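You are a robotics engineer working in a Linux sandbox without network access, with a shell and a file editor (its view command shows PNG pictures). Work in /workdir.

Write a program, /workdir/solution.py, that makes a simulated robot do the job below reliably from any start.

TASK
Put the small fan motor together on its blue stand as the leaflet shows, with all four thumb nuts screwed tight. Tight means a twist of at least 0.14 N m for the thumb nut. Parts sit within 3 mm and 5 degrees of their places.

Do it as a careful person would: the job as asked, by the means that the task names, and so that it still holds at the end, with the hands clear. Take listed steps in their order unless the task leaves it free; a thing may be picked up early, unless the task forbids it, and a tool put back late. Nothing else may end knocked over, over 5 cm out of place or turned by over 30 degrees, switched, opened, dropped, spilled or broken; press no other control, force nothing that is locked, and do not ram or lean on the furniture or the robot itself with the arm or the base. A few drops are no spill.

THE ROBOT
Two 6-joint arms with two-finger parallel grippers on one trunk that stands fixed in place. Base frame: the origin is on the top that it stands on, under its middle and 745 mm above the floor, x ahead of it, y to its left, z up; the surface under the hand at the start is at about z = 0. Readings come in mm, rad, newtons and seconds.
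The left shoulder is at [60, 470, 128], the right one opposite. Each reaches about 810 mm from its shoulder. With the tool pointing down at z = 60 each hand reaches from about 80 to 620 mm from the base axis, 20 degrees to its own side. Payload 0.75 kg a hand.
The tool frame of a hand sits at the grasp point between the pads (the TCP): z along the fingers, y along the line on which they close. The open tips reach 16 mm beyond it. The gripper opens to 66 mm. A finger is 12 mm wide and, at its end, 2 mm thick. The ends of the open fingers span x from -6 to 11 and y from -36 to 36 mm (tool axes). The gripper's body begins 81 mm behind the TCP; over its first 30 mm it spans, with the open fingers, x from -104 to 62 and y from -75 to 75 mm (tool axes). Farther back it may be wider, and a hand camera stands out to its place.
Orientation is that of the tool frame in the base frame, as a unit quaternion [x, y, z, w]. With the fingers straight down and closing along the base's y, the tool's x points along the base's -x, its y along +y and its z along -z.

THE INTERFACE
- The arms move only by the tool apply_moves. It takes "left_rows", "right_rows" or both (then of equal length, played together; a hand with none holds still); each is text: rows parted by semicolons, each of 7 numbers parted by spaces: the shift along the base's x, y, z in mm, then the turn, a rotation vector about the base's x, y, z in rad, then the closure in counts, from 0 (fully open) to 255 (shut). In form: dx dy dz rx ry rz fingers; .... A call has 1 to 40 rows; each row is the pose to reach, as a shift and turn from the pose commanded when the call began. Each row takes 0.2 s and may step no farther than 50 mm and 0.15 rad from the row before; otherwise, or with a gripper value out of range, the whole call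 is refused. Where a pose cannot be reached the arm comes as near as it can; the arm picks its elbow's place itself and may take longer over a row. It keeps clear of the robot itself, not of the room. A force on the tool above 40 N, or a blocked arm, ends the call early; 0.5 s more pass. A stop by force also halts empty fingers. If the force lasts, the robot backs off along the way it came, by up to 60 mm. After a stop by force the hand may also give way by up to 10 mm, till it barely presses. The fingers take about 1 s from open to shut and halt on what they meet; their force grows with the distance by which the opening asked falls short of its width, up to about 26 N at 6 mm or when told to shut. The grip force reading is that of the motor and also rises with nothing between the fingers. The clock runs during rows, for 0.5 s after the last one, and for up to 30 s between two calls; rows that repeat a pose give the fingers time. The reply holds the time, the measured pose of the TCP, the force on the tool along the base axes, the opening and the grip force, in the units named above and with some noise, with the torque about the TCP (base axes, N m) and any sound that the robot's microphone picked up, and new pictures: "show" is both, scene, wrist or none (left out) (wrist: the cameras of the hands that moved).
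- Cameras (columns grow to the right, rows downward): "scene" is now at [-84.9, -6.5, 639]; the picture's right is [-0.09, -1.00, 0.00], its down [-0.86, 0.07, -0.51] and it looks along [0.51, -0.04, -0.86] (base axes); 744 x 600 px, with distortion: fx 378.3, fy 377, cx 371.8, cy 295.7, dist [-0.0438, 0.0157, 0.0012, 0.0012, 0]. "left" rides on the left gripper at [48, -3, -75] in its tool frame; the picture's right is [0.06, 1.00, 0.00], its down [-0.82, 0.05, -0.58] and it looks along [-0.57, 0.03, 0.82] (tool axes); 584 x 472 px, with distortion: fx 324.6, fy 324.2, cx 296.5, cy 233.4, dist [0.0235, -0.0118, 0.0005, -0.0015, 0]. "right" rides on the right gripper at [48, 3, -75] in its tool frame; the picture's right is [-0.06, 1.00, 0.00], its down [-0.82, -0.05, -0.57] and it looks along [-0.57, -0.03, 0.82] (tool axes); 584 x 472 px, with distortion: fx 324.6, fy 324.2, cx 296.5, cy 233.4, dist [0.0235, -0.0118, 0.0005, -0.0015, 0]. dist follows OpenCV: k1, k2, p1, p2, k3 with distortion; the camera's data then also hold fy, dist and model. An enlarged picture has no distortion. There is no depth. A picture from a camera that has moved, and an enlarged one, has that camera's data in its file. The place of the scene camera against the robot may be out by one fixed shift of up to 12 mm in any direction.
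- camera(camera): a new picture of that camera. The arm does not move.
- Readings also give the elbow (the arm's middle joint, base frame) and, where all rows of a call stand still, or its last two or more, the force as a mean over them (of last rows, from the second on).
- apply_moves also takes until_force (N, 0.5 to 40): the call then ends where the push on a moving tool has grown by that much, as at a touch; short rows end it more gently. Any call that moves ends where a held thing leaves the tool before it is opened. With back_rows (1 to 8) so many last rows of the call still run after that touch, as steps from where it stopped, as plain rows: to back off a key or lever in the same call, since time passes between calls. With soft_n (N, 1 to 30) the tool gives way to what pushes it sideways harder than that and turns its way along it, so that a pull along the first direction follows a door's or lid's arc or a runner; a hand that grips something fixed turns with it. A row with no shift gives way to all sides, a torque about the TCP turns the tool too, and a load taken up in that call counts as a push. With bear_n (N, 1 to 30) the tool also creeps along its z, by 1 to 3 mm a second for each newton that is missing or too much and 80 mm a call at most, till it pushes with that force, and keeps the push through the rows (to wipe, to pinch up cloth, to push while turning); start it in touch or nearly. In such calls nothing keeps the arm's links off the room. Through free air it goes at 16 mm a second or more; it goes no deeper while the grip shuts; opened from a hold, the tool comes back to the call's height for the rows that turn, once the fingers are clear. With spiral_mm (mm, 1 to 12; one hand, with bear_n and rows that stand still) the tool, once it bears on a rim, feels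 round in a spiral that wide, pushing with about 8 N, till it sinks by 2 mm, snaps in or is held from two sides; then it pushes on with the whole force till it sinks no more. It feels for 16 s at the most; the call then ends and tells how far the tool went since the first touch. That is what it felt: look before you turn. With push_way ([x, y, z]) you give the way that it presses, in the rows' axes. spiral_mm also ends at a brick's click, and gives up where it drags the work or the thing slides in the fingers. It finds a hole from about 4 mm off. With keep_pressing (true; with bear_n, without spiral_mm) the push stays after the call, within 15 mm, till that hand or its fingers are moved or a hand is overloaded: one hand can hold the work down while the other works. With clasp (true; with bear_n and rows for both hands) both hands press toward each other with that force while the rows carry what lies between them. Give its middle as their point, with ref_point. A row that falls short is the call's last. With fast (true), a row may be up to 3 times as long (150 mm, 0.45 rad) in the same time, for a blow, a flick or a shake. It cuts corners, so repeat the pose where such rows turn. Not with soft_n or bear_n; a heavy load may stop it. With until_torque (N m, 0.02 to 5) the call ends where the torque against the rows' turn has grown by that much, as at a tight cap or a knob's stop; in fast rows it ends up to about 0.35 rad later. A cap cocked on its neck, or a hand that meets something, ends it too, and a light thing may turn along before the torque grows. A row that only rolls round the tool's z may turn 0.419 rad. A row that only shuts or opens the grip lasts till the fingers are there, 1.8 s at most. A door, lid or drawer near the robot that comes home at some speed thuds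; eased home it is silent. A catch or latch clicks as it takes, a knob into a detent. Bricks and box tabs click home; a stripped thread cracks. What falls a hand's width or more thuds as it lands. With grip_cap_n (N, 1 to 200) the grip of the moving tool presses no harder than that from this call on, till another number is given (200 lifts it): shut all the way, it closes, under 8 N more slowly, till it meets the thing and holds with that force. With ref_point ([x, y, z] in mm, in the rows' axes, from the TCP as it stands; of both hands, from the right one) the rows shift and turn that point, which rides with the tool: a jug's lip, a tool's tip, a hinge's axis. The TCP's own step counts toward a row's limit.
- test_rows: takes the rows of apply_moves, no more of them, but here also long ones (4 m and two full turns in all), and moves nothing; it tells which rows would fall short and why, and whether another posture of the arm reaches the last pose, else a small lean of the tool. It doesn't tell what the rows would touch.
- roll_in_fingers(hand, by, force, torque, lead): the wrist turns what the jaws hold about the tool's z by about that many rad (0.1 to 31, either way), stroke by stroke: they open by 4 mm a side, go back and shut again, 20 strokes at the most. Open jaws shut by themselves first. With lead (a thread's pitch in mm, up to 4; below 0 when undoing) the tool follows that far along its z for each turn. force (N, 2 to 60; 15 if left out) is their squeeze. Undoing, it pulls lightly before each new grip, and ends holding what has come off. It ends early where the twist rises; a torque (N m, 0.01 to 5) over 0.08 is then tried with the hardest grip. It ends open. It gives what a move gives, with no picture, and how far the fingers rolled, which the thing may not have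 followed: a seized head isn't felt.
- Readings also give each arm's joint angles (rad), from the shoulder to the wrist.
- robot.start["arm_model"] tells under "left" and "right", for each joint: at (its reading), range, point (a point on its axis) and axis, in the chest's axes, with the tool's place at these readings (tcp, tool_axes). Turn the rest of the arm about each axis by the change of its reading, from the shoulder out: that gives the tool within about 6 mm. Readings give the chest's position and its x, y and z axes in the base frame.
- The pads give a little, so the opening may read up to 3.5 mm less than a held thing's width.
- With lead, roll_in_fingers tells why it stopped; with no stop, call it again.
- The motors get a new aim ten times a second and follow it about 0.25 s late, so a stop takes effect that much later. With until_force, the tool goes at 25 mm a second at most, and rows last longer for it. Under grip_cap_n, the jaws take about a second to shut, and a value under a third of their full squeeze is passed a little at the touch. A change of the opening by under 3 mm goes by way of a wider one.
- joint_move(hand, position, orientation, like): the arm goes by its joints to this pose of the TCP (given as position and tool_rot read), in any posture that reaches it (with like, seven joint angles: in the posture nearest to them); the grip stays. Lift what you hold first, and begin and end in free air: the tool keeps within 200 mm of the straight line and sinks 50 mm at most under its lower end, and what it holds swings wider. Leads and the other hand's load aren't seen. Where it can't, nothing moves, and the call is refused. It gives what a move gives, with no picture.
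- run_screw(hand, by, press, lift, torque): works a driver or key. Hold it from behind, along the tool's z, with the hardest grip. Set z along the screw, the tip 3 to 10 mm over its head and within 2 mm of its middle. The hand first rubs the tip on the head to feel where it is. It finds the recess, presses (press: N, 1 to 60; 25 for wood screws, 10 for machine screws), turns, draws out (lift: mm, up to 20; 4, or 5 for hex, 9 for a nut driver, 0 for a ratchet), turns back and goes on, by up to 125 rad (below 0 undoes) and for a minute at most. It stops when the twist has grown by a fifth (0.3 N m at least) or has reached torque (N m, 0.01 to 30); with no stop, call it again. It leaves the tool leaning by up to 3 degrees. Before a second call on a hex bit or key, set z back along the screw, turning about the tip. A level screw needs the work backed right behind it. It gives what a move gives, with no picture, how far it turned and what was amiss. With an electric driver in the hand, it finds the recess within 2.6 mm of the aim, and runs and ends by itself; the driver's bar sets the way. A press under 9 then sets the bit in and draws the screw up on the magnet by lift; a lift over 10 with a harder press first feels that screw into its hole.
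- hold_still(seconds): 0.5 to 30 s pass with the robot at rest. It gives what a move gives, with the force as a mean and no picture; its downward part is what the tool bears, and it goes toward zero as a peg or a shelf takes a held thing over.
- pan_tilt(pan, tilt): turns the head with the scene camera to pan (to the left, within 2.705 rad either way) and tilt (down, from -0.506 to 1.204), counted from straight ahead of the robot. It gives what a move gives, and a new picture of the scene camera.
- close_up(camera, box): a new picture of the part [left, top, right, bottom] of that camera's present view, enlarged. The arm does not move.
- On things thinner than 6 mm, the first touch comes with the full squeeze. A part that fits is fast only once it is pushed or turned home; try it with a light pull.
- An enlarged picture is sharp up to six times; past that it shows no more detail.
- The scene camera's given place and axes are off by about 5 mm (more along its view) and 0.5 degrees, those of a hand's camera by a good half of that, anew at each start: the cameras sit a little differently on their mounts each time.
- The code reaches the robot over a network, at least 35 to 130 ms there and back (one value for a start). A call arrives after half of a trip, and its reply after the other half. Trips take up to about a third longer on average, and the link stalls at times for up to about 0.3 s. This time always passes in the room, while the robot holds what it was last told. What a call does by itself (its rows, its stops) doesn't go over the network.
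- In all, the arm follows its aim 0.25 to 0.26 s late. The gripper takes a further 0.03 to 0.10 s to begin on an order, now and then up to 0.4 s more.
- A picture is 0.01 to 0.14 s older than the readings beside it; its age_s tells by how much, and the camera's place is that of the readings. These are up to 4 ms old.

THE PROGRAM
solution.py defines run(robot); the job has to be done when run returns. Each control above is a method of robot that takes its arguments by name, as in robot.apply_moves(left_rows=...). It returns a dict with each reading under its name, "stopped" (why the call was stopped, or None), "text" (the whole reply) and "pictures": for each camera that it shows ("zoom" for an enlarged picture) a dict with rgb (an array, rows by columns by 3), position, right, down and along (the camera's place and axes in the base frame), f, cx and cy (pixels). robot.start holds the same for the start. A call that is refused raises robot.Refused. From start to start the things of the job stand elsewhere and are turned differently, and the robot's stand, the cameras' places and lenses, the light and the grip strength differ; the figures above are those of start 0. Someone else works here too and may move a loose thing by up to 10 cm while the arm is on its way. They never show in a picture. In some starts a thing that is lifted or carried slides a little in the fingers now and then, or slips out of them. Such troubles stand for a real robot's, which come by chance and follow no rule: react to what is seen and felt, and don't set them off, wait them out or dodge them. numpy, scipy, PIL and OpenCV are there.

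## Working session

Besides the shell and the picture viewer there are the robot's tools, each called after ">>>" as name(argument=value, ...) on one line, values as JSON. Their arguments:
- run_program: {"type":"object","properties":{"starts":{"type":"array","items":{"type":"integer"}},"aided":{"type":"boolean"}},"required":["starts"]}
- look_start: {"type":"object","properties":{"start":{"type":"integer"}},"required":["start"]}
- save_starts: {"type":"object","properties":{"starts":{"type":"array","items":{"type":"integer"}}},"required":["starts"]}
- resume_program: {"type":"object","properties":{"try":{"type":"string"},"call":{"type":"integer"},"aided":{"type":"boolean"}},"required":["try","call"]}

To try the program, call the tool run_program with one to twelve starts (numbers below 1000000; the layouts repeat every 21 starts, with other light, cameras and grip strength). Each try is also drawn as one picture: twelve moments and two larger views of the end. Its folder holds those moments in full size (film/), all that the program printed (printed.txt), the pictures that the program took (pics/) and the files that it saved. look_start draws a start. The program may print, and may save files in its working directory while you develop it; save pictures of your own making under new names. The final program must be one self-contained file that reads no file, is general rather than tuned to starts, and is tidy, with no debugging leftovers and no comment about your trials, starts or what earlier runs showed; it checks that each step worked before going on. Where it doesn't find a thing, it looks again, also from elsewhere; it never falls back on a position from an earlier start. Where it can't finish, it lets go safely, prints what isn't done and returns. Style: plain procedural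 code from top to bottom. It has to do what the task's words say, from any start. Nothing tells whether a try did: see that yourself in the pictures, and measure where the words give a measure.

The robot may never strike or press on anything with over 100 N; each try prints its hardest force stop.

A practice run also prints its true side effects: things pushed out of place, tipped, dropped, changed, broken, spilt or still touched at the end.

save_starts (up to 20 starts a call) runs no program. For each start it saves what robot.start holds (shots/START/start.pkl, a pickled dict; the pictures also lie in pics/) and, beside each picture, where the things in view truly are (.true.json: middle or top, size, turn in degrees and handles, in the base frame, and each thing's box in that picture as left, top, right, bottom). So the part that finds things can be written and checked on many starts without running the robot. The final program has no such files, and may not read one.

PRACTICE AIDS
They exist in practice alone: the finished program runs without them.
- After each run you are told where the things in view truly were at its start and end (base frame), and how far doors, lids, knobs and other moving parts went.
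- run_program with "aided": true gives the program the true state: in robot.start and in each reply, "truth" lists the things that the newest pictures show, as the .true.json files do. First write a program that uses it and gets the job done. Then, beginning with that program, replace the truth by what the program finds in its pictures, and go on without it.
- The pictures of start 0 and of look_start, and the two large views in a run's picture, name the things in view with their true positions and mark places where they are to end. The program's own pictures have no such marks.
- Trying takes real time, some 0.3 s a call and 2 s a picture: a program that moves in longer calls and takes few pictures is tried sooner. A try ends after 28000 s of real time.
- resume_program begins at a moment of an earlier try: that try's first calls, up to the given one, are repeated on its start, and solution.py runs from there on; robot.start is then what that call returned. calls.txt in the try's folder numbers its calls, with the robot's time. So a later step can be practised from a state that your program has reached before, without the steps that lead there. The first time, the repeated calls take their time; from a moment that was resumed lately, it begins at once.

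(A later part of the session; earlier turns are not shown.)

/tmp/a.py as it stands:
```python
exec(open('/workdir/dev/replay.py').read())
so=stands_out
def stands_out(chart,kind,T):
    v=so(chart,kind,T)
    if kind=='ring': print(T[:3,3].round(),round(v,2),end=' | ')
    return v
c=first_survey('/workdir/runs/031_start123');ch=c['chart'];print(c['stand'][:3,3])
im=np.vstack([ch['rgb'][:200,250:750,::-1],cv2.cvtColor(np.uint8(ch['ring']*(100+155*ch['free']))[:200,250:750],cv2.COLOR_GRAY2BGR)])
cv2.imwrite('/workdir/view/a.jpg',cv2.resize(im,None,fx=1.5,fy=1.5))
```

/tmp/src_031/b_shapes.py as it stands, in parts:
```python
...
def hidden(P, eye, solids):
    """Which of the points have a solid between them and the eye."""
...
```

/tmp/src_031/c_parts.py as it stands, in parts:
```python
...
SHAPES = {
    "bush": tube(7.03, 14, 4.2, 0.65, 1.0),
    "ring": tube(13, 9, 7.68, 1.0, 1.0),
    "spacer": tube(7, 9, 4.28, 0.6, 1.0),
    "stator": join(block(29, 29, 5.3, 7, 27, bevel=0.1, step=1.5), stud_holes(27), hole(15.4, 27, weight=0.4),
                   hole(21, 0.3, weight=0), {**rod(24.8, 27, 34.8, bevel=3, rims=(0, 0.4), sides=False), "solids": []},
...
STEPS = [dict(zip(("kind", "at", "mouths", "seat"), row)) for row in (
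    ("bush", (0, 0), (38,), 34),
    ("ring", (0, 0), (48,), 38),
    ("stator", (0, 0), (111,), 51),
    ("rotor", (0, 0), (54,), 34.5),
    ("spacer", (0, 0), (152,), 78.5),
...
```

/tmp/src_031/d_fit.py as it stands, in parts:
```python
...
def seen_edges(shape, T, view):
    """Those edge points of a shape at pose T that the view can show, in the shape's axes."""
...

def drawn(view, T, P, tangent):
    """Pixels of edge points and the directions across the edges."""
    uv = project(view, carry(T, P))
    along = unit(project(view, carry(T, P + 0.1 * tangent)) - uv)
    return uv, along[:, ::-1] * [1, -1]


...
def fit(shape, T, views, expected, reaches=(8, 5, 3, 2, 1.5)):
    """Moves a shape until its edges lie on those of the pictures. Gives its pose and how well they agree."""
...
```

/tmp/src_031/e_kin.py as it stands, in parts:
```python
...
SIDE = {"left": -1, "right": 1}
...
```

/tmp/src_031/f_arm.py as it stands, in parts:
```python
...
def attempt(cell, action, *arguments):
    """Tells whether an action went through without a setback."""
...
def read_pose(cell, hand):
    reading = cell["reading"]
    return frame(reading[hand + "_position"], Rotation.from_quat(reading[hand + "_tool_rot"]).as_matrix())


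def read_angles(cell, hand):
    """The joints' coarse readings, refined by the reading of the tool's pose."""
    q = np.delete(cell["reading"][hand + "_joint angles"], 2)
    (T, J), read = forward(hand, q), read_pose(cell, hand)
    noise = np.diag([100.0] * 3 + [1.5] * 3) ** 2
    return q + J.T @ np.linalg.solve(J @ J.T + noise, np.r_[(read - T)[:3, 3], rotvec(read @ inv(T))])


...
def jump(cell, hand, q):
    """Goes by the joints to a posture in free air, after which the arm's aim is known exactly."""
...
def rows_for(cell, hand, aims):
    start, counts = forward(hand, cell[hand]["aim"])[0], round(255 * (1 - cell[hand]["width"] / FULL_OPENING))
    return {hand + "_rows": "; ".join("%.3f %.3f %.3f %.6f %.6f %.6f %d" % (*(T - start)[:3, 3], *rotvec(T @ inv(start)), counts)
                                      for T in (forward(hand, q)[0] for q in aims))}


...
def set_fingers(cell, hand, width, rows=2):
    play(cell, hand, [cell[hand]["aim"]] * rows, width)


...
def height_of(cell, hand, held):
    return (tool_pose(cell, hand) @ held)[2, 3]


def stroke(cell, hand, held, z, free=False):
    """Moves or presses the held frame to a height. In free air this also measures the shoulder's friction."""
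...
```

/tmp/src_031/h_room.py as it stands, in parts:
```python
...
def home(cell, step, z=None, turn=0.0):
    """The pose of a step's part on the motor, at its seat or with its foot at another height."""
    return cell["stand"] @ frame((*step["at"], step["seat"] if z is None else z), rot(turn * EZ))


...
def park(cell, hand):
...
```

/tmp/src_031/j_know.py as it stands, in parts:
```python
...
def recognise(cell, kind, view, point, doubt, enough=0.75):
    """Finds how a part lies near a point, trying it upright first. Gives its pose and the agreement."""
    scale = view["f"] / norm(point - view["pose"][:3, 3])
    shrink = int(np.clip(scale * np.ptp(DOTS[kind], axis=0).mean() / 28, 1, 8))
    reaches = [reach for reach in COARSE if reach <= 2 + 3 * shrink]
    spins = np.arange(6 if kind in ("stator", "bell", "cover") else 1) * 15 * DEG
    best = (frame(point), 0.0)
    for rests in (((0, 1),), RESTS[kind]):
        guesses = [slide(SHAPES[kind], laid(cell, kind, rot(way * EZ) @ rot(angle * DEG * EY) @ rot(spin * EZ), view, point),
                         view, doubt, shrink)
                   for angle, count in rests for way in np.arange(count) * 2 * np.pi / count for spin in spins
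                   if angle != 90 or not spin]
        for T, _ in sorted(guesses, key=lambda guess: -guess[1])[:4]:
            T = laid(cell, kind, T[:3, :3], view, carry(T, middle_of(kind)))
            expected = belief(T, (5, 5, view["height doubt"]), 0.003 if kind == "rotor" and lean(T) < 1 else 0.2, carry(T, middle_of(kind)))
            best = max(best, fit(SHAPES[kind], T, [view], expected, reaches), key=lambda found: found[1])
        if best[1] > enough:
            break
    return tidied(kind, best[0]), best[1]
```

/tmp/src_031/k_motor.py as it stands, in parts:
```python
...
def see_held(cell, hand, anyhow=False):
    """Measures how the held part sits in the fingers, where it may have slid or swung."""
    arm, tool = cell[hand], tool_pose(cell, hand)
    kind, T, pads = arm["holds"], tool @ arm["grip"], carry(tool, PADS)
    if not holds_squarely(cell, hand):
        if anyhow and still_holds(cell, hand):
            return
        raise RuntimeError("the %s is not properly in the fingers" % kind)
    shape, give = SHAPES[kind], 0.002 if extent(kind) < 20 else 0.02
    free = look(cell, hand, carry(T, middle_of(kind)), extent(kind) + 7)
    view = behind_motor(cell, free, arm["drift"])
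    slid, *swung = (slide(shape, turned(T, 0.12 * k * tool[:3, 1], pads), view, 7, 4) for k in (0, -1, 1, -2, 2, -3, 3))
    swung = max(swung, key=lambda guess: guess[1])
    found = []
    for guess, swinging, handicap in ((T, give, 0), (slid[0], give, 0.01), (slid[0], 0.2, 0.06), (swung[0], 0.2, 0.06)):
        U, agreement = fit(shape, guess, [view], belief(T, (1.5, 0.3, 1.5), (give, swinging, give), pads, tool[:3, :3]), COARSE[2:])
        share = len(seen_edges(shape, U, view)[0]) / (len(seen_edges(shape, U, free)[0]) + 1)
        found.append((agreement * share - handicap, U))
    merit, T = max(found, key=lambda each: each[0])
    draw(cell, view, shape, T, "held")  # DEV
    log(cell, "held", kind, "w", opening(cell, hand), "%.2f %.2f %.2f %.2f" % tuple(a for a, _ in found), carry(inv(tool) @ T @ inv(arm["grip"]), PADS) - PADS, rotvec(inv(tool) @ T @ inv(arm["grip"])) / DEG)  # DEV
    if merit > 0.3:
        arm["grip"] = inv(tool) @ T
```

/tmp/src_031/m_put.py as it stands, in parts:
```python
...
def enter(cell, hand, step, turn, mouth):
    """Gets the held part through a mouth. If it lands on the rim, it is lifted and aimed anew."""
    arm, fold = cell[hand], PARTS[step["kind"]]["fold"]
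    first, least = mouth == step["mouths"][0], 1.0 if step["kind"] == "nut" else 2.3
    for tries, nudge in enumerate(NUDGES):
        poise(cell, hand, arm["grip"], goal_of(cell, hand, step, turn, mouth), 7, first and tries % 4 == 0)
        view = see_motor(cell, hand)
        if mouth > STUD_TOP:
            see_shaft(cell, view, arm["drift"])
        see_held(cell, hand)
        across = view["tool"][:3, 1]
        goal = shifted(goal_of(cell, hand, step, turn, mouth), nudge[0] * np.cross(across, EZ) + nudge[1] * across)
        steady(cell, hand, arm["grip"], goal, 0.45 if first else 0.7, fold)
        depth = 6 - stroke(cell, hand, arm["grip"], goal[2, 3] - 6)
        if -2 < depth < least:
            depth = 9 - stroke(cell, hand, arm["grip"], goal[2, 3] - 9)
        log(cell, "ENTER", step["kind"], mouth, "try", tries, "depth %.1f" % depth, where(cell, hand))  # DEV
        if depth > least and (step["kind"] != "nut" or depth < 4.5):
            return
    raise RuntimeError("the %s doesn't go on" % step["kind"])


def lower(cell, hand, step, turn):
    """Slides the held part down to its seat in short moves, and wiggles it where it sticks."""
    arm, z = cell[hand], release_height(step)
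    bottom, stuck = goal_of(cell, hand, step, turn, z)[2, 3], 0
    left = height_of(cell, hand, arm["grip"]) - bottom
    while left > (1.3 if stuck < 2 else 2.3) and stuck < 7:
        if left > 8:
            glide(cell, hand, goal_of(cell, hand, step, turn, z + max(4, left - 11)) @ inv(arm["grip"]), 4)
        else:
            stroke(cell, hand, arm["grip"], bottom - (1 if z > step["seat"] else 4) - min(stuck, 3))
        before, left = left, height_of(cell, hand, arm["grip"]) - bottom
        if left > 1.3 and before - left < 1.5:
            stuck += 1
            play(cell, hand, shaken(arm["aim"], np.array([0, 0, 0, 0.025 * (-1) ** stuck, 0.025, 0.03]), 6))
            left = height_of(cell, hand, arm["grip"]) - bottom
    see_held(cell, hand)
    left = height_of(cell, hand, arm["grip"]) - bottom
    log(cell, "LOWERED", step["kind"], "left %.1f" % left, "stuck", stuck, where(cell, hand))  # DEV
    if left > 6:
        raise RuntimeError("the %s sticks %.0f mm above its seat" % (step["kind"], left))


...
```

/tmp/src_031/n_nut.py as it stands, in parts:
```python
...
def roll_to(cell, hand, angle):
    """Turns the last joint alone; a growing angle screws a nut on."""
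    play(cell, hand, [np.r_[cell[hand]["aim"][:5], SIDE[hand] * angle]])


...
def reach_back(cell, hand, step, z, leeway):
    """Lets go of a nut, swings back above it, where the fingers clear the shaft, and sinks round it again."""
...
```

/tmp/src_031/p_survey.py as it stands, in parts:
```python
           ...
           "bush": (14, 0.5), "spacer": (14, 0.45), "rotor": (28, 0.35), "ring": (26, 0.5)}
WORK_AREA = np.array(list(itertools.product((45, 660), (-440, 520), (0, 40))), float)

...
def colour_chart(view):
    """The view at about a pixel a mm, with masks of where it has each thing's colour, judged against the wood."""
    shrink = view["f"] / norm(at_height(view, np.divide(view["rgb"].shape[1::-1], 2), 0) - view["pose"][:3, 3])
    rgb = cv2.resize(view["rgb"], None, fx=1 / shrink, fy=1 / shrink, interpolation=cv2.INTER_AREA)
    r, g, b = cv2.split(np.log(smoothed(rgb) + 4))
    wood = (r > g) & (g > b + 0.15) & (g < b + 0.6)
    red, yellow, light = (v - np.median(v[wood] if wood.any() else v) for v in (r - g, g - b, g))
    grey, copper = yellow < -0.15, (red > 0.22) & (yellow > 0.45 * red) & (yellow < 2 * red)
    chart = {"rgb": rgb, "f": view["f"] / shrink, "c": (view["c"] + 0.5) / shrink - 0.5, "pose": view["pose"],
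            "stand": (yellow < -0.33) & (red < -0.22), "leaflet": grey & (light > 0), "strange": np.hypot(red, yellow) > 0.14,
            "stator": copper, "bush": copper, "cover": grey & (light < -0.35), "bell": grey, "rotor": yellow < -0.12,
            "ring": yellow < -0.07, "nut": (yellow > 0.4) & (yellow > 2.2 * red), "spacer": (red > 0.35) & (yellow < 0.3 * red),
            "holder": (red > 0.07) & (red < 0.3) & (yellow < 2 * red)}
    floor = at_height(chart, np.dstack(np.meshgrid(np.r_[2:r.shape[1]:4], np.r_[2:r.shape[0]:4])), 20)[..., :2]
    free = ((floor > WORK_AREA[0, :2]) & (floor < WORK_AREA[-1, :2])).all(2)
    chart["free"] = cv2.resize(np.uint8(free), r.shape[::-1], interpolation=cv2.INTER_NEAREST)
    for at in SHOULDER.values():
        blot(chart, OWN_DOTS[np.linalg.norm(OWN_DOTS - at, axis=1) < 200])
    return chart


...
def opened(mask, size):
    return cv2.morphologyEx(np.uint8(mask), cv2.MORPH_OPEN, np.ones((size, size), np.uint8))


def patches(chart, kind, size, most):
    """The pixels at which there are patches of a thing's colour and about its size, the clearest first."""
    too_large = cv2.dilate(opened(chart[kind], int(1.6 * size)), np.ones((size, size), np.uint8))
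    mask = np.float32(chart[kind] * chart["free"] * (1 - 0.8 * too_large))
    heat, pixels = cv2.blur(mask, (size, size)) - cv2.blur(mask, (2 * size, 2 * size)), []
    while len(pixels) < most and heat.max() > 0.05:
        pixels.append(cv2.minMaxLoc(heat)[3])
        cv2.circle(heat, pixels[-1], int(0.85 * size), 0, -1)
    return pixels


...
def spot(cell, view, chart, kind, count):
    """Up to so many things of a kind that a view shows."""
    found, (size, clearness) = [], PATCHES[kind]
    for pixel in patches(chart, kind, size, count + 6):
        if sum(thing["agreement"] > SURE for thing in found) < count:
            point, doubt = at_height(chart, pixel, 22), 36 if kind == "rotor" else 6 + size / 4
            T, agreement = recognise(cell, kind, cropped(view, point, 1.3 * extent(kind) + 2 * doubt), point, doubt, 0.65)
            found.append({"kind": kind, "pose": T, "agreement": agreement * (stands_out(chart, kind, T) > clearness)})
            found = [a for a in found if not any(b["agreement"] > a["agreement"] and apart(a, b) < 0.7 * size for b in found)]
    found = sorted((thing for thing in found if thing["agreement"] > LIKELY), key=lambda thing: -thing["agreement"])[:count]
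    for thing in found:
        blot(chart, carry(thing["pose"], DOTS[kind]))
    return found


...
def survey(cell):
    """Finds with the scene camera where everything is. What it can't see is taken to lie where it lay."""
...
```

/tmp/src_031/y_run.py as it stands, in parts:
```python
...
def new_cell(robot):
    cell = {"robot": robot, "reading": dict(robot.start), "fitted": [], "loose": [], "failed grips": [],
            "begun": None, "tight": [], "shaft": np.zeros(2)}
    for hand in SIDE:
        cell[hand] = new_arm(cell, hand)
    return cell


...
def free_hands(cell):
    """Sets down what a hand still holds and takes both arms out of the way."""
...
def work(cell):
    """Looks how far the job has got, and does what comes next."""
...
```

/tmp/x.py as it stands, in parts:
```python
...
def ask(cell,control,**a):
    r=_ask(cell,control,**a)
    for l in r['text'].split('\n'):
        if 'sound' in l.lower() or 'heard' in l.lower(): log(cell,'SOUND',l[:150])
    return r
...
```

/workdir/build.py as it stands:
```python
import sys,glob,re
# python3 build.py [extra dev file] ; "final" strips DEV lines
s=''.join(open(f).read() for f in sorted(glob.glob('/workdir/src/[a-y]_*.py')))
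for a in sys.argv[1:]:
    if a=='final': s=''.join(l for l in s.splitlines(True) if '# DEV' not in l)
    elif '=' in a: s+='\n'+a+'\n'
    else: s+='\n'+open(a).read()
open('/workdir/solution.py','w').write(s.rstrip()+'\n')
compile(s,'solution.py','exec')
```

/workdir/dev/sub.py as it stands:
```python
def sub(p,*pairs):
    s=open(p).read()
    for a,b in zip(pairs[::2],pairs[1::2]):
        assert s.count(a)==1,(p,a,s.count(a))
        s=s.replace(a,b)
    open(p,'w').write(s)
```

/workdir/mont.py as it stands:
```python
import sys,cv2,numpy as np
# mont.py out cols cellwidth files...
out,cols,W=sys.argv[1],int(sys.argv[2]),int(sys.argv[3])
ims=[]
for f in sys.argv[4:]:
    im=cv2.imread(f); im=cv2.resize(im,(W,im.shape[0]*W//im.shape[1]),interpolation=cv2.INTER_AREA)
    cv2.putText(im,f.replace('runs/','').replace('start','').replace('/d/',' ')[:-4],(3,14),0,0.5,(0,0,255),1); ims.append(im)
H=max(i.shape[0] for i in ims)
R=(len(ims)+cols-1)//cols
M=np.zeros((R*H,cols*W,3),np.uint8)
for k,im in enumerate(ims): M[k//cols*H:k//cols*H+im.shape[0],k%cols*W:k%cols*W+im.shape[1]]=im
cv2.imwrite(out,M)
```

View /workdir/view/a.jpg

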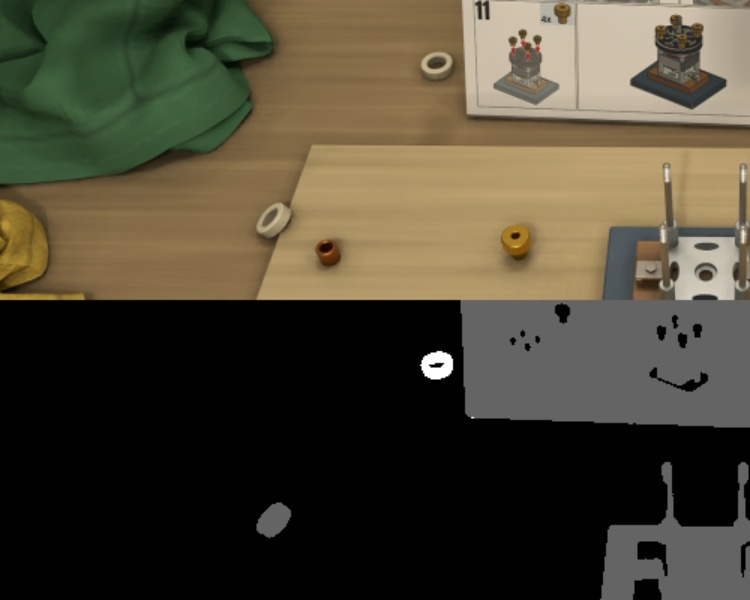

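```bash
cd /workdir && cat > /tmp/e8.py <<'E'
exec(open('dev/sub.py').read())
sub('src/p_survey.py',
'''    too_large = cv2.dilate(opened(chart[kind], int(1.6 * size)), np.ones((size, size), np.uint8))
    mask = np.float32(chart[kind] * chart["free"] * (1 - 0.8 * too_large))
''','''    labels = cv2.connectedComponents(np.uint8(chart[kind]))[1]
    core = opened(chart[kind], int(1.6 * size))
    too_large = cv2.dilate(core, np.ones((size, size), np.uint8)) * np.isin(labels, labels[core > 0])
    mask = np.float32(chart[kind] * chart["free"] * (1 - 0.8 * too_large))
''','count + 6)','count + 14)',
'''np.r_[2:r.shape[0]:4])), 20)[..., :2]
    free = ((floor > WORK_AREA[0, :2]) & (floor < WORK_AREA[-1, :2])).all(2)
''','''np.r_[2:r.shape[0]:4])), 20)
    free = ((floor > WORK_AREA[0]) & (floor < WORK_AREA[-1])).all(2)
    free &= ~hidden(floor.reshape(-1, 3), view["pose"][:3, 3], view["screens"]).reshape(free.shape)
''','(45, 660), (-440, 520)','(45, 700), (-480, 560)')
sub('src/j_know.py',
'''            best = max(best, fit(SHAPES[kind], T, [view], expected, reaches), key=lambda found: found[1])
''','''            T, agreement = fit(SHAPES[kind], T, [view], expected, reaches)
            agreement *= min(1.0, 2 * shown(SHAPES[kind], T, view, {**view, "screens": []}))
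            best = max(best, (T, agreement), key=lambda found: found[1])
''')
sub('src/d_fit.py','''def drawn(view,''','''def shown(shape, T, view, freer):
    """The share that a view shows of those edges that one with fewer screens would show."""
    return len(seen_edges(shape, T, view)[0]) / (len(seen_edges(shape, T, freer)[0]) + 1)


def drawn(view,''')
sub('src/k_motor.py','''        share = len(seen_edges(shape, U, view)[0]) / (len(seen_edges(shape, U, free)[0]) + 1)
        found.append((agreement * share - handicap, U))
''','''        found.append((agreement * shown(shape, U, view, free) - handicap, U))
''')
E
python3 /tmp/e8.py; python3 /tmp/a.py; for s in 114 120; do grep -E "rotor" runs/031_start$s/printed.txt | grep -E "PLAN|ENTER|LOWERED|CHECK|STRAY" | grep -v EMPTY | sed -E 's/ +/ /g' | cut -c1-130; done; grep -h -E "LOWERED rotor" runs/031*/printed.txt runs/025*/printed.txt | sed -E 's/ +/ /g' | cut -c21-100 | grep -v "stuck 7"
```

```text
[  62. -261.   13.] 0.19 | [440. 335.   7.] 0.89 | [  45. -170.   13.] -0.18 | [  71. -223.    7.] 0.24 | [  68. -304.    8.] 0.16 | [609. 251.  -0.] 0.83 | [369.59  21.38   9.  ]
 276.7 PLAN rotor {'hand': 'right', 'tilt': 28, 'width': 40, 'way': 'direct'} turn 30 cost 2
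 309.6 ENTER rotor 54 try 0 depth 3.6 [ 0.6 -0.3 50.4] [-0.1 0.6] F [1.1, 0.6, -0.1]
 333.3 LOWERED rotor left 14.9 stuck 7 [-1.2 -2.4 49.4] [2.2 4.4] F [0.6, 1.0, 6.9]
 359.5 CHECK rotor 0.29 [0. 0. 0.5] lean 0.3 lacking 1
 368.8 PLAN rotor {'hand': 'right', 'tilt': 41, 'width': 16.5, 'way': 'direct'} turn 0 cost 26
 422.2 PLAN rotor {'hand': 'right', 'tilt': 41, 'width': 40, 'way': 'direct'} turn 0 cost 16
 475.6 PLAN rotor {'hand': 'right', 'tilt': 28, 'width': 40, 'way': 'direct'} turn 15 cost 2
 512.1 ENTER rotor 54 try 0 depth 4.4 [-0.1 0.5 49.6] [ 0.1 -0. ] F [-4.1, -4.9, -1.3]
 534.3 LOWERED rotor left 7.1 stuck 7 [ 2.1 2.9 41.6] [-1.3 -0.6] F [1.7, 2.7, 0.8]
 562.0 CHECK rotor 0.28 [ 0. -0. 0.5] lean 0.1 lacking 1
 571.3 PLAN rotor {'hand': 'right', 'tilt': 50, 'width': 40, 'way': 'direct'} turn 0 cost 36
 628.0 PLAN rotor {'hand': 'right', 'tilt': 50, 'width': 40, 'way': 'direct'} turn 345 cost 32
 685.8 ENTER rotor 54 try 0 depth 9.8 [-0.9 -0.7 44.2] [0.6 1. ] F [-0.4, -3.6, -1.0]
 688.6 LOWERED rotor left -0.4 stuck 0 [ 0.3 0.4 34.1] [-0.2 0.6] F [-1.2, -1.2, 4.6]
 698.2 CHECK rotor 0.72 [-0. 0.1 -0.1] lean 0.0 lacking 1
 295.4 PLAN rotor {'hand': 'right', 'tilt': 28, 'width': 40, 'way': 'direct'} turn 75 cost 2
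 332.1 ENTER rotor 54 try 0 depth 4.5 [ 0.3 0.4 49.5] [-0.2 -0. ] F [-0.9, -2.6, 2.6]
 356.1 LOWERED rotor left 14.7 stuck 7 [-0.9 -2.4 49.2] [2. 4.] F [1.5, -0.7, 7.9]
 382.1 CHECK rotor 0.28 [0. 0. 0.4] lean 0.2 lacking 1
 393.6 PLAN rotor {'hand': 'right', 'tilt': 50, 'width': 40, 'way': 'direct'} turn 345 cost 31
 444.7 ENTER rotor 54 try 0 depth 9.5 [ 0.6 -0.3 44.5] [-1.9 -4.7] F [-2.4, -6.2, -0.5]
 448.2 LOWERED rotor left 0.5 stuck 0 [ 4.1 8.2 34.9] [-2.7 -5.6] F [-3.3, -7.0, -3.3]
 458.4 CHECK rotor 0.69 [-0. 0. 2.] lean 0.8 lacking 1
 468.2 PLAN rotor {'hand': 'left', 'tilt': 20, 'width': 40, 'way': 'direct'} turn 270 cost 1
 503.6 ENTER rotor 54 try 0 depth 5.2 [ 0.3 0.4 48.8] [ 0.3 -0.3] F [-0.7, 1.2, -1.0]
 506.8 LOWERED rotor left 0.6 stuck 0 [ 0.3 -0.5 35.1] [-0.6 0.7] F [-1.7, 3.0, 5.3]
 515.5 CHECK rotor 0.70 [-0. -0. -0.2] lean 0.1 lacking 1
 left 0.6 stuck 0 [ 0.2 -0.3 35.1] [-0. 0.4] F [-2.2, 3.6, 5.8]
 left -0.4 stuck 0 [ 0.3 0.4 34.1] [-0.2 0.6] F [-1.2, -1.2, 4.6]
 left -2.1 stuck 0 [-0.8 -0.6 32.4] [0.5 0.4] F [-2.0, -2.4, 4.9]
 left -0.6 stuck 0 [ 0.4 0.1 33.9] [0.2 0.1] F [-3.0, -5.7, 4.7]
 left -1.9 stuck 0 [ 0.6 1.2 32.6] [0.3 0.3] F [-3.3, -6.2, 0.9]
 left -2.6 stuck 0 [-0.2 -0.1 31.9] [0.3 0.2] F [1.1, 1.3, 7.3]
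 left -4.4 stuck 0 [-1. -0.5 30.1] [0.5 0.4] F [-2.3, -2.9, 0.1]
 left 0.5 stuck 0 [ 4.1 8.2 34.9] [-2.7 -5.6] F [-3.3, -7.0, -3.3]
 left 0.6 stuck 0 [ 0.3 -0.5 35.1] [-0.6 0.7] F [-1.7, 3.0, 5.3]
 left 0.2 stuck 0 [ 1.1 -0.8 34.7] [-0.6 0.6] F [-1.7, 2.1, 6.3]
 left 0.1 stuck 0 [-1. 0.8 34.6] [ 0.2 -0.4] F [0.0, 2.0, 3.5]
 left 0.0 stuck 0 [ 0.8 -0.3 34.5] [-0.2 0.1] F [-2.2, 2.5, 8.1]
 left 0.3 stuck 0 [ 0.7 -0.2 34.8] [-0.2 -0.2] F [0.1, 0.8, 6.4]
 left -2.0 stuck 0 [ 0.1 0.4 32.5] [ 0.4 -0.5] F [-2.0, 3.0, 5.0]
 left -1.4 stuck 0 [-0.6 0.8 33.1] [ 0.2 -0.4] F [-0.8, 3.3, 5.4]
 left 0.4 stuck 0 [ 0.2 -0.8 34.9] [-0.2 0.2] F [-0.5, 0.6, 9.2]
 left -0.1 stuck 0 [ 0.8 0.9 34.4] [-0.3 -0.6] F [-3.0, -5.8, 3.5]
 left -3.5 stuck 0 [-0.7 0.1 31. ] [0.3 0.1] F [1.1, 1.2, 1.4]
 left -0.1 stuck 0 [-1.7 -0.9 34.4] [0.5 0.1] F [-2.6, -4.3, 4.3]
 left 0.8 stuck 0 [ 0.7 2.1 35.3] [-0.4 -1.2] F [2.3, 5.3, -0.1]
 left -2.4 stuck 1 [-1.1 1.4 32.1] [ 0.5 -0.7] F [-0.7, 1.4, -0.9]
 left -1.1 stuck 0 [ 0.3 -1. 33.4] [ 0.1 -0.1] F [-2.2, 1.9, 8.8]
 left -0.7 stuck 0 [-0.8 0.4 33.8] [ 0.4 -0.2] F [-1.8, 2.6, 6.1]
 left 0.0 stuck 0 [ 0.2 -1. 34.5] [-0.1 0.6] F [-3.2, 3.3, 9.9]
 left -4.5 stuck 0 [ 0.1 -0.9 30. ] [0.2 0.5] F [-1.5, -4.6, 1.5]
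```

```bash
cd /workdir && W=120 ./lg 031 114 290 425 "travel|poise|STAND|SURVEY|lying|steady" | head -34; python3 mont.py view/a.jpg 4 400 runs/031_start114/d/0333.3_held.jpg runs/031_start114/d/0359.5_check.jpg runs/031_start120/d/0356.1_held.jpg runs/031_start114/d/0534.3_held.jpg
```

```text
 291.3 held rotor w 7.2 0.67 0.66 0.61 0.61 [0.3 -0. -0.2] [-0.2 -0.1 0.1]
 291.3 place right (0, 0) 30 cost 0.6
 296.4 held rotor w 7.2 0.69 0.68 0.63 0.63 [0.7 0. 0.4] [0.1 -0.8 -0. ]
 296.4 motor 0.44 [-0. 1.4 -0.9] [0. -0.1 -0.1]
 304.3 motor 0.60 [-0.1 0.1 0. ] [0. 0.2 -0.3]
 304.3 held rotor w 7.2 0.65 0.64 0.59 0.56 [-0.2 -0. -0. ] [-0. 0.1 0. ]
 309.6 ENTER rotor 54 try 0 depth 3.6 [0.6 -0.3 50.4] [-0.1 0.6] F [1.1, 0.6, -0.1]
 333.3 held rotor w 7.7 0.45 0.43 0.39 0.45 [-3. 0. -2.3] [0.2 6.3 -0.1]
 333.3 LOWERED rotor left 14.9 stuck 7 [-1.2 -2.4 49.4] [2.2 4.4] F [0.6, 1.0, 6.9]
 333.3 TROUBLE the rotor sticks 15 mm above its seat work>do_step>put_on>lower
 336.8 held rotor w 7.3 0.80 0.54 0.52 0.57 [-0.5 0.1 -2.9] [-0.1 0.1 0. ]
 336.8 relay right -> ('right', 35) at [346. -102. 9.] tilt 33 cost 3.0
 341.9 held rotor w 7.3 0.73 0.72 0.67 0.67 [-0.1 -0. 0.3] [-0.1 0.3 0. ]
 351.4 set down 8 -1.7283845102336102
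 359.5 CHECK rotor 0.29 [0. 0. 0.5] lean 0.3 lacking 1
 368.8 inspect rotor 0.73 [383.6 -163.5 21.8] [-0.6 0.7 -0. ] lean 91
 368.8 PLAN rotor {'hand': 'right', 'tilt': 41, 'width': 16.5, 'way': 'direct'} turn 0 cost 26
 384.5 at grasp [1.5 0.4 -2.6] depth 2.8
 386.1 shut 7.5 23.8
 387.8 held rotor w 7.5 0.13 0.10 0.31 0.49 [0.2 0. -2.2] [0.2 -22.6 -0.1]
 387.8 place right (0, 0) 0 cost inf
 387.8 relay right -> ('right', 35) at [346. -186. 9.] tilt 17 cost 1.9
 396.6 held rotor w 7.5 0.64 0.63 0.58 0.59 [0.7 -0. 0.7] [0.3 -0.2 -0.1]
 406.2 set down 8 -3.663479752124445
 422.2 inspect rotor 0.62 [403. -240.7 22.1] [-1. 1.1 -1.9] lean 90
 422.2 PLAN rotor {'hand': 'right', 'tilt': 41, 'width': 40, 'way': 'direct'} turn 0 cost 16
```

View /workdir/view/a.jpg

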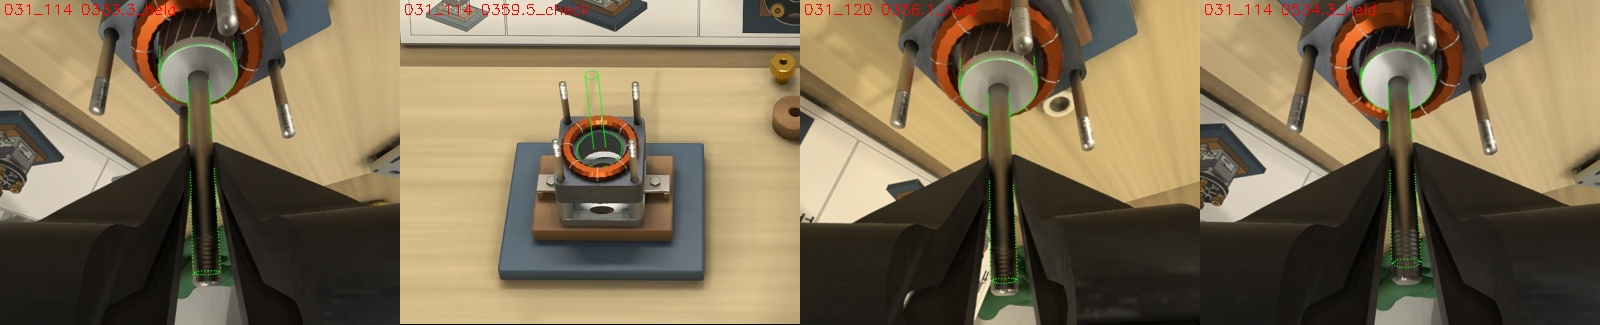

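```bash
cd /workdir && cat > /tmp/e9.py <<'E'
exec(open('dev/sub.py').read())
sub('src/c_parts.py','("rotor", (0, 0), (54,), 34.5)','("rotor", (0, 0), (51,), 34.5)')
sub('src/m_put.py',
'''    """Gets the held part through a mouth. If it lands on the rim, it is lifted and aimed anew."""''',
'''    """Gets the held part through a mouth, and after the last one home. If it lands on the rim, it is lifted and aimed anew."""''',
'''            depth = 9 - stroke(cell, hand, arm["grip"], goal[2, 3] - 9)
''','''            stroke(cell, hand, arm["grip"], goal[2, 3] - 9)
            see_held(cell, hand)
            depth = goal[2, 3] - height_of(cell, hand, arm["grip"])
''',
'''        if depth > least and (step["kind"] != "nut" or depth < 4.5):
''','''        if depth > least and (depth < 4.5 if step["kind"] == "nut" else mouth != step["mouths"][-1] or lower(cell, hand, step, turn)):
''',
'''and wiggles it where it sticks."""''','''and wiggles it where it sticks. Tells if it got down."""''',
'and stuck < 7:','and stuck < (7 if left < 6 else 3):',
'''    if left > 6:
        raise RuntimeError("the %s sticks %.0f mm above its seat" % (step["kind"], left))
''','''    return left < 6
''','''    else:
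        lower(cell, hand, step, turn)
''','')
E
python3 /tmp/e9.py; cat > dev/tw.py <<'E'
import sys
for s in sys.argv[2:]:
    row=[]
    for l in open('runs/%s_start%s/printed.txt'%(sys.argv[1],s)):
        w=l.split()
        if len(w)>3 and w[1]=='tighten':
            if w[2]=='-2.76' and row: print(s,*row);row=[]
            row.append('%d'%(100*float(w[4])+.5));wd=w[-1]
        if len(w)>3 and w[1]=='TIGHT': print(s,*row,'|',*w[4:],'w',wd);row=[]
E
python3 dev/tw.py 031 114 117 122 120
```

```text
114 17 15 17 17 12 11 12 5 7 1 -2 2 0 9 13 19 17 16 13 12 13 2 | 0.163 idle 0.049 grip 24.2 w 18.4
114 12 15 11 10 9 6 3 4 2 5 8 14 14 19 16 16 18 13 14 10 -3 0 | 0.172 idle 0.042 grip 24.1 w 18.2
114 7 4 6 5 8 5 3 2 1 1 9 10 11 13 13 14 15 15 15 18 16 15 | 0.159 idle 0.040 grip 24.0 w 18.8
114 1 -4 4 6 7 10 10 13 12 16 16 15 14 15 12 11 2 0 2 6 8 8
114 12 9 9 9 6 3 1 0 0 0 6 9 15 20 16 16 13 13 9 0 3 3 | 0.167 idle 0.043 grip 24.1 w 18.0
117 7 11 9 8 10 9 7 7 6 3 6 11 11 12 13 13 17 18 17 19 21 | 0.198 idle 0.043 grip 23.8 w 19.4
117 3 4 9 8 12 17 15 19 18 14 13 12 9 9 8 3 3 1 6 7 17 20 | 0.172 idle 0.058 grip 23.8 w 18.6
117 7 6 6 6 9 11 11 12 13 13 13 14 17 18 18 14 20 21 | 0.202 idle 0.048 grip 23.9 w 18.7
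117 14 11 14 9 9 1 3 6 5 11 18 14 14 19 17 11 15 8 9 6 2 5 | 0.162 idle 0.057 grip 23.5 w 19.0
122 11 15 11 10 8 4 0 1 2 4 6 12 12 13 15 16 15 15 10 10 4 5
122 8 6 16 14 12 11 13 6 10 5 0 1 1 3 5 7 16 13 16 11 14 6
122 1 4 3 10 20 19 | 0.191 idle 0.043 grip 21.7 w 18.6
122 11 16 11 15 13 8 7 8 4 7 2 -2 2 6 10 9 15 12 19 18 14 4 | 0.159 idle 0.041 grip 22.5 w 18.7
122 13 10 12 6 3 4 -1 0 4 8 13 18 16 14 13 15 14 14 7 2 4 8
122 14 16 14 11 16 7 1 3 6 10 11 12 12 -5
122 19 20 | 0.194 idle 0.040 grip 22.0 w 18.8
122 2 2 6 8 12 10 15 12 16 15 15 16 17 18 8 5 0 3 6 10 9 6 | 0.162 idle 0.047 grip 21.8 w 17.8
120 5 6 6 8 7 9 10 13 9 10 14 11 14 13 17 17 17 16 14 13 12 12 | 0.169 idle 0.045 grip 24.2 w 19.1
120 0 3 7 12 14 16 16 19 19 | 0.190 idle 0.045 grip 23.9 w 18.5
120 10 10 8 9 10 11 15 11 16 19 19 19 15 14 11 9 7 5 6 -1 0 5 | 0.182 idle 0.054 grip 23.7 w 18.7
120 0 7 8 17 16 17 21 | 0.192 idle 0.048 grip 24.1 w 18.4
```

```bash
cd /workdir && cat > dev/x1.py <<'E'
def run(robot):
    cell=new_cell(robot);hand='left';arm=cell[hand]
    for h in SIDE: park(cell,h)
    jump(cell,hand,np.array([0.0,-0.6,1.5,0,0.67,-2.8]))
    R={}
    for way in (1,-1,1,-1):
        for a in np.linspace(-2.8,2.8,15)[::way][1:]:
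            roll_to(cell,hand,a-way*.12);roll_to(cell,hand,a)
            R.setdefault(round(a,1),{1:[],-1:[]})[way].append((9*SIDE[hand]*(arm['aim']-read_angles(cell,hand))[5],-np.dot(cell['reading'][hand+'_torque'],read_pose(cell,hand)[:3,2])))
    for a,r in sorted(R.items()):
        if r[1] and r[-1]: u,d=np.mean(r[1],0),np.mean(r[-1],0);print('ROLL',a,'load',(u+d)*500,'friction',(u-d)*500)
    work(cell);free_hands(cell);survey(cell)
    def nuts(tag):
        r=robot.camera(camera='scene');print('NUT',tag,[(t['centre'],t['yaw']) for t in r['truth'] if t['name']=='thumb nut' and t['centre'][2]>100])
        return r
    while not cell['tight']: attempt(cell,do_step,STEPS[-2:-1]);free_hands(cell);survey(cell)
    r=nuts('after mine');print('NUT',[t for t in r['truth'] if t['name']=='thumb nut' and t['centre'][2]>100])
    step=cell['tight'][0];cell['fitted']=[]
    global screw
    def screw(cell,hand,step,z):
        for tq in (0.08,0.11,0.14):
            reach_back(cell,hand,step,110,1.6);set_fingers(cell,hand,0)
            aims=[cell[hand]['aim']+np.r_[0,0,0,0,0,SIDE[hand]*.015*k] for k in range(1,41)]
            r=ask(cell,'apply_moves',**rows_for(cell,hand,aims),until_torque=tq);print('UNTIL',tq,r['stopped'],r[hand+'_torque'])
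            cell[hand]['aim']=read_angles(cell,hand) if r['stopped'] else aims[-1]
            set_fingers(cell,hand,25,3);nuts(tq)
        for tq in (0.14,0.17,0.2):
            reach_back(cell,hand,step,110,2.5);roll_to(cell,hand,-1)
            r=ask(cell,'roll_in_fingers',hand=hand,by=2,force=15,torque=tq,lead=0.8);print('ROLLIN',tq,r['stopped'],[l for l in r['text'].split('\n') if 'roll' in l or 'twist' in l]);nuts(tq)
            cell[hand]['aim']=read_angles(cell,hand)
    attempt(cell,resume_nut,step,110)
    print(' '*3000)
E
cat dev/z.py dev/x1.py > /tmp/x.py; python3 build.py /tmp/x.py
```

```text
(no output)
```

>>> run_program(starts=[122], aided=true)

```text
start 122: the program ran to its end; ended at 639 s after 442 calls; force stops 0; side effects: none; picture: runs/032_start122/film.png
truly, at the start (base frame, mm): bronze bush middle [310.0, 210.0, 16.0], turned -63.0 degrees; felt oil ring middle [357.0, 339.0, 14.0], turned 106.0 degrees; bronze bush middle [106.0, 52.0, 7.0], turned -25.0 degrees; felt oil ring middle [360.0, 187.0, 14.0], turned -149.0 degrees; copper wound stator middle [242.0, 183.0, 26.0], turned 30.0 degrees; rotor middle [450.0, -140.0, 68.0], turned 164.0 degrees; shaft spacer middle [253.0, 409.0, 5.0], turned -124.0 degrees; end bell middle [360.0, 443.0, 9.0], turned -175.0 degrees; round vented cover middle [337.0, -242.0, 20.0], turned -76.0 degrees; thumb nut middle [378.0, -65.0, 20.0], turned 13.0 degrees; thumb nut middle [428.0, -217.0, 20.0], turned 124.0 degrees; thumb nut middle [263.0, 51.0, 20.0], turned -118.0 degrees; thumb nut middle [267.0, 3.0, 20.0], turned -133.0 degrees; motor stand middle [353.0, 70.0, 68.0], turned -90.0 degrees; motor parts board middle [363.0, 70.0, 13.0], turned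 -90.0 degrees; motor leaflet middle [624.0, -23.0, 133.0], turned -88.0 degrees
truly, at the end (base frame, mm): bronze bush middle [310.0, 210.0, 16.0], turned -63.0 degrees; felt oil ring middle [357.0, 339.0, 14.0], turned 106.0 degrees; bronze bush middle [106.0, 52.0, 7.0], turned -25.0 degrees; felt oil ring middle [360.0, 187.0, 14.0], turned -149.0 degrees; copper wound stator middle [242.0, 183.0, 26.0], turned 30.0 degrees; rotor middle [450.0, -140.0, 68.0], turned 164.0 degrees; shaft spacer middle [253.0, 409.0, 5.0], turned -124.0 degrees; end bell middle [360.0, 443.0, 9.0], turned -175.0 degrees; round vented cover middle [337.0, -243.0, 20.0], turned -76.0 degrees; thumb nut middle [378.0, -65.0, 20.0], turned 13.0 degrees; thumb nut middle [428.0, -217.0, 20.0], turned 124.0 degrees; thumb nut middle [260.0, 50.0, 20.0], turned -122.0 degrees; thumb nut middle [305.0, 22.0, 130.0], turned -40.0 degrees; motor stand middle [326.0, 48.0, 68.0], turned -84.0 degrees; motor parts board middle [363.0, 70.0, 13.0], turned -90.0 degrees; motor leaflet middle [624.0, -23.0, 133.0], turned -88.0 degrees
```

```bash
cd /workdir; grep -E "ROLL|NUT|UNTIL|TROUBLE" runs/032_start122/printed.txt | cut -c1-420; python3 dev/tw.py 032 122
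```

```text
ROLL -2.4 load [-9.5 17.4] friction [ 28.  -22.5]
ROLL -2.0 load [-19.6 -15.1] friction [69.9 20.2]
ROLL -1.6 load [12.3 17.6] friction [56.5  7.4]
ROLL -1.2 load [-104.1    2.6] friction [75.5 27.5]
ROLL -0.8 load [ 17.2 -12.3] friction [77.5 32.6]
ROLL -0.4 load [ 26.4 -12.3] friction [58.5 27.4]
ROLL 0.0 load [22.1  9.9] friction [31.  19.9]
ROLL 0.4 load [54.8 32.6] friction [25.7 -7.4]
ROLL 0.8 load [16.8 10. ] friction [101.   -4.9]
ROLL 1.2 load [-15.   -7.3] friction [75.  12.4]
ROLL 1.6 load [-87.3 -20.4] friction [99.4 29.7]
ROLL 2.0 load [-62.2 -24.9] friction [109.8  24.8]
ROLL 2.4 load [37.6 22.4] friction [139.   27.5]
NUT after mine [([328.0, 46.0, 130.0], -43.0)]
NUT [{'name': 'thumb nut', 'centre': [328.0, 46.0, 130.0], 'size': [20.0, 20.0, 22.0], 'yaw': -43.0, 'tilt': 0, 'foot_top_z': [119.0, 141.0]}]
UNTIL 0.08 stopped in row 13 (left hand): the torque grew by the amount asked; the commanded pose is now the measured one [-0.1, -0.1, -0.02]
NUT 0.08 [([328.0, 46.0, 130.0], -43.0)]
UNTIL 0.11 stopped in row 15 (left hand): the torque grew by the amount asked; the commanded pose is now the measured one [-0.14, -0.11, -0.02]
NUT 0.11 [([328.0, 46.0, 130.0], -43.0)]
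UNTIL 0.14 stopped in row 16 (left hand): the torque grew by the amount asked; the commanded pose is now the measured one [-0.07, -0.13, 0.04]
NUT 0.14 [([328.0, 46.0, 130.0], -43.0)]
ROLLIN 0.14 the twist at the wrist rose to the torque asked for ['fingers rolled: 1.344', 'stopped: the twist at the wrist rose to the torque asked for']
NUT 0.14 [([325.0, 38.0, 130.0], -41.0)]
ROLLIN 0.17 the jaws are shut, and hold nothing ['fingers rolled: 0.0']
NUT 0.17 [([311.0, 35.0, 130.0], -51.0)]
 639.2 TROUBLE the motor is not where it stood resume_nut>screw>reach_back>see_nut>see_motor
122 12 13 15 14 17 19 16 12 12 10 7 6 4 2 3 9 11 16 17 16 15 16 | 0.164 idle 0.047 grip 22.0 w 18.8
```

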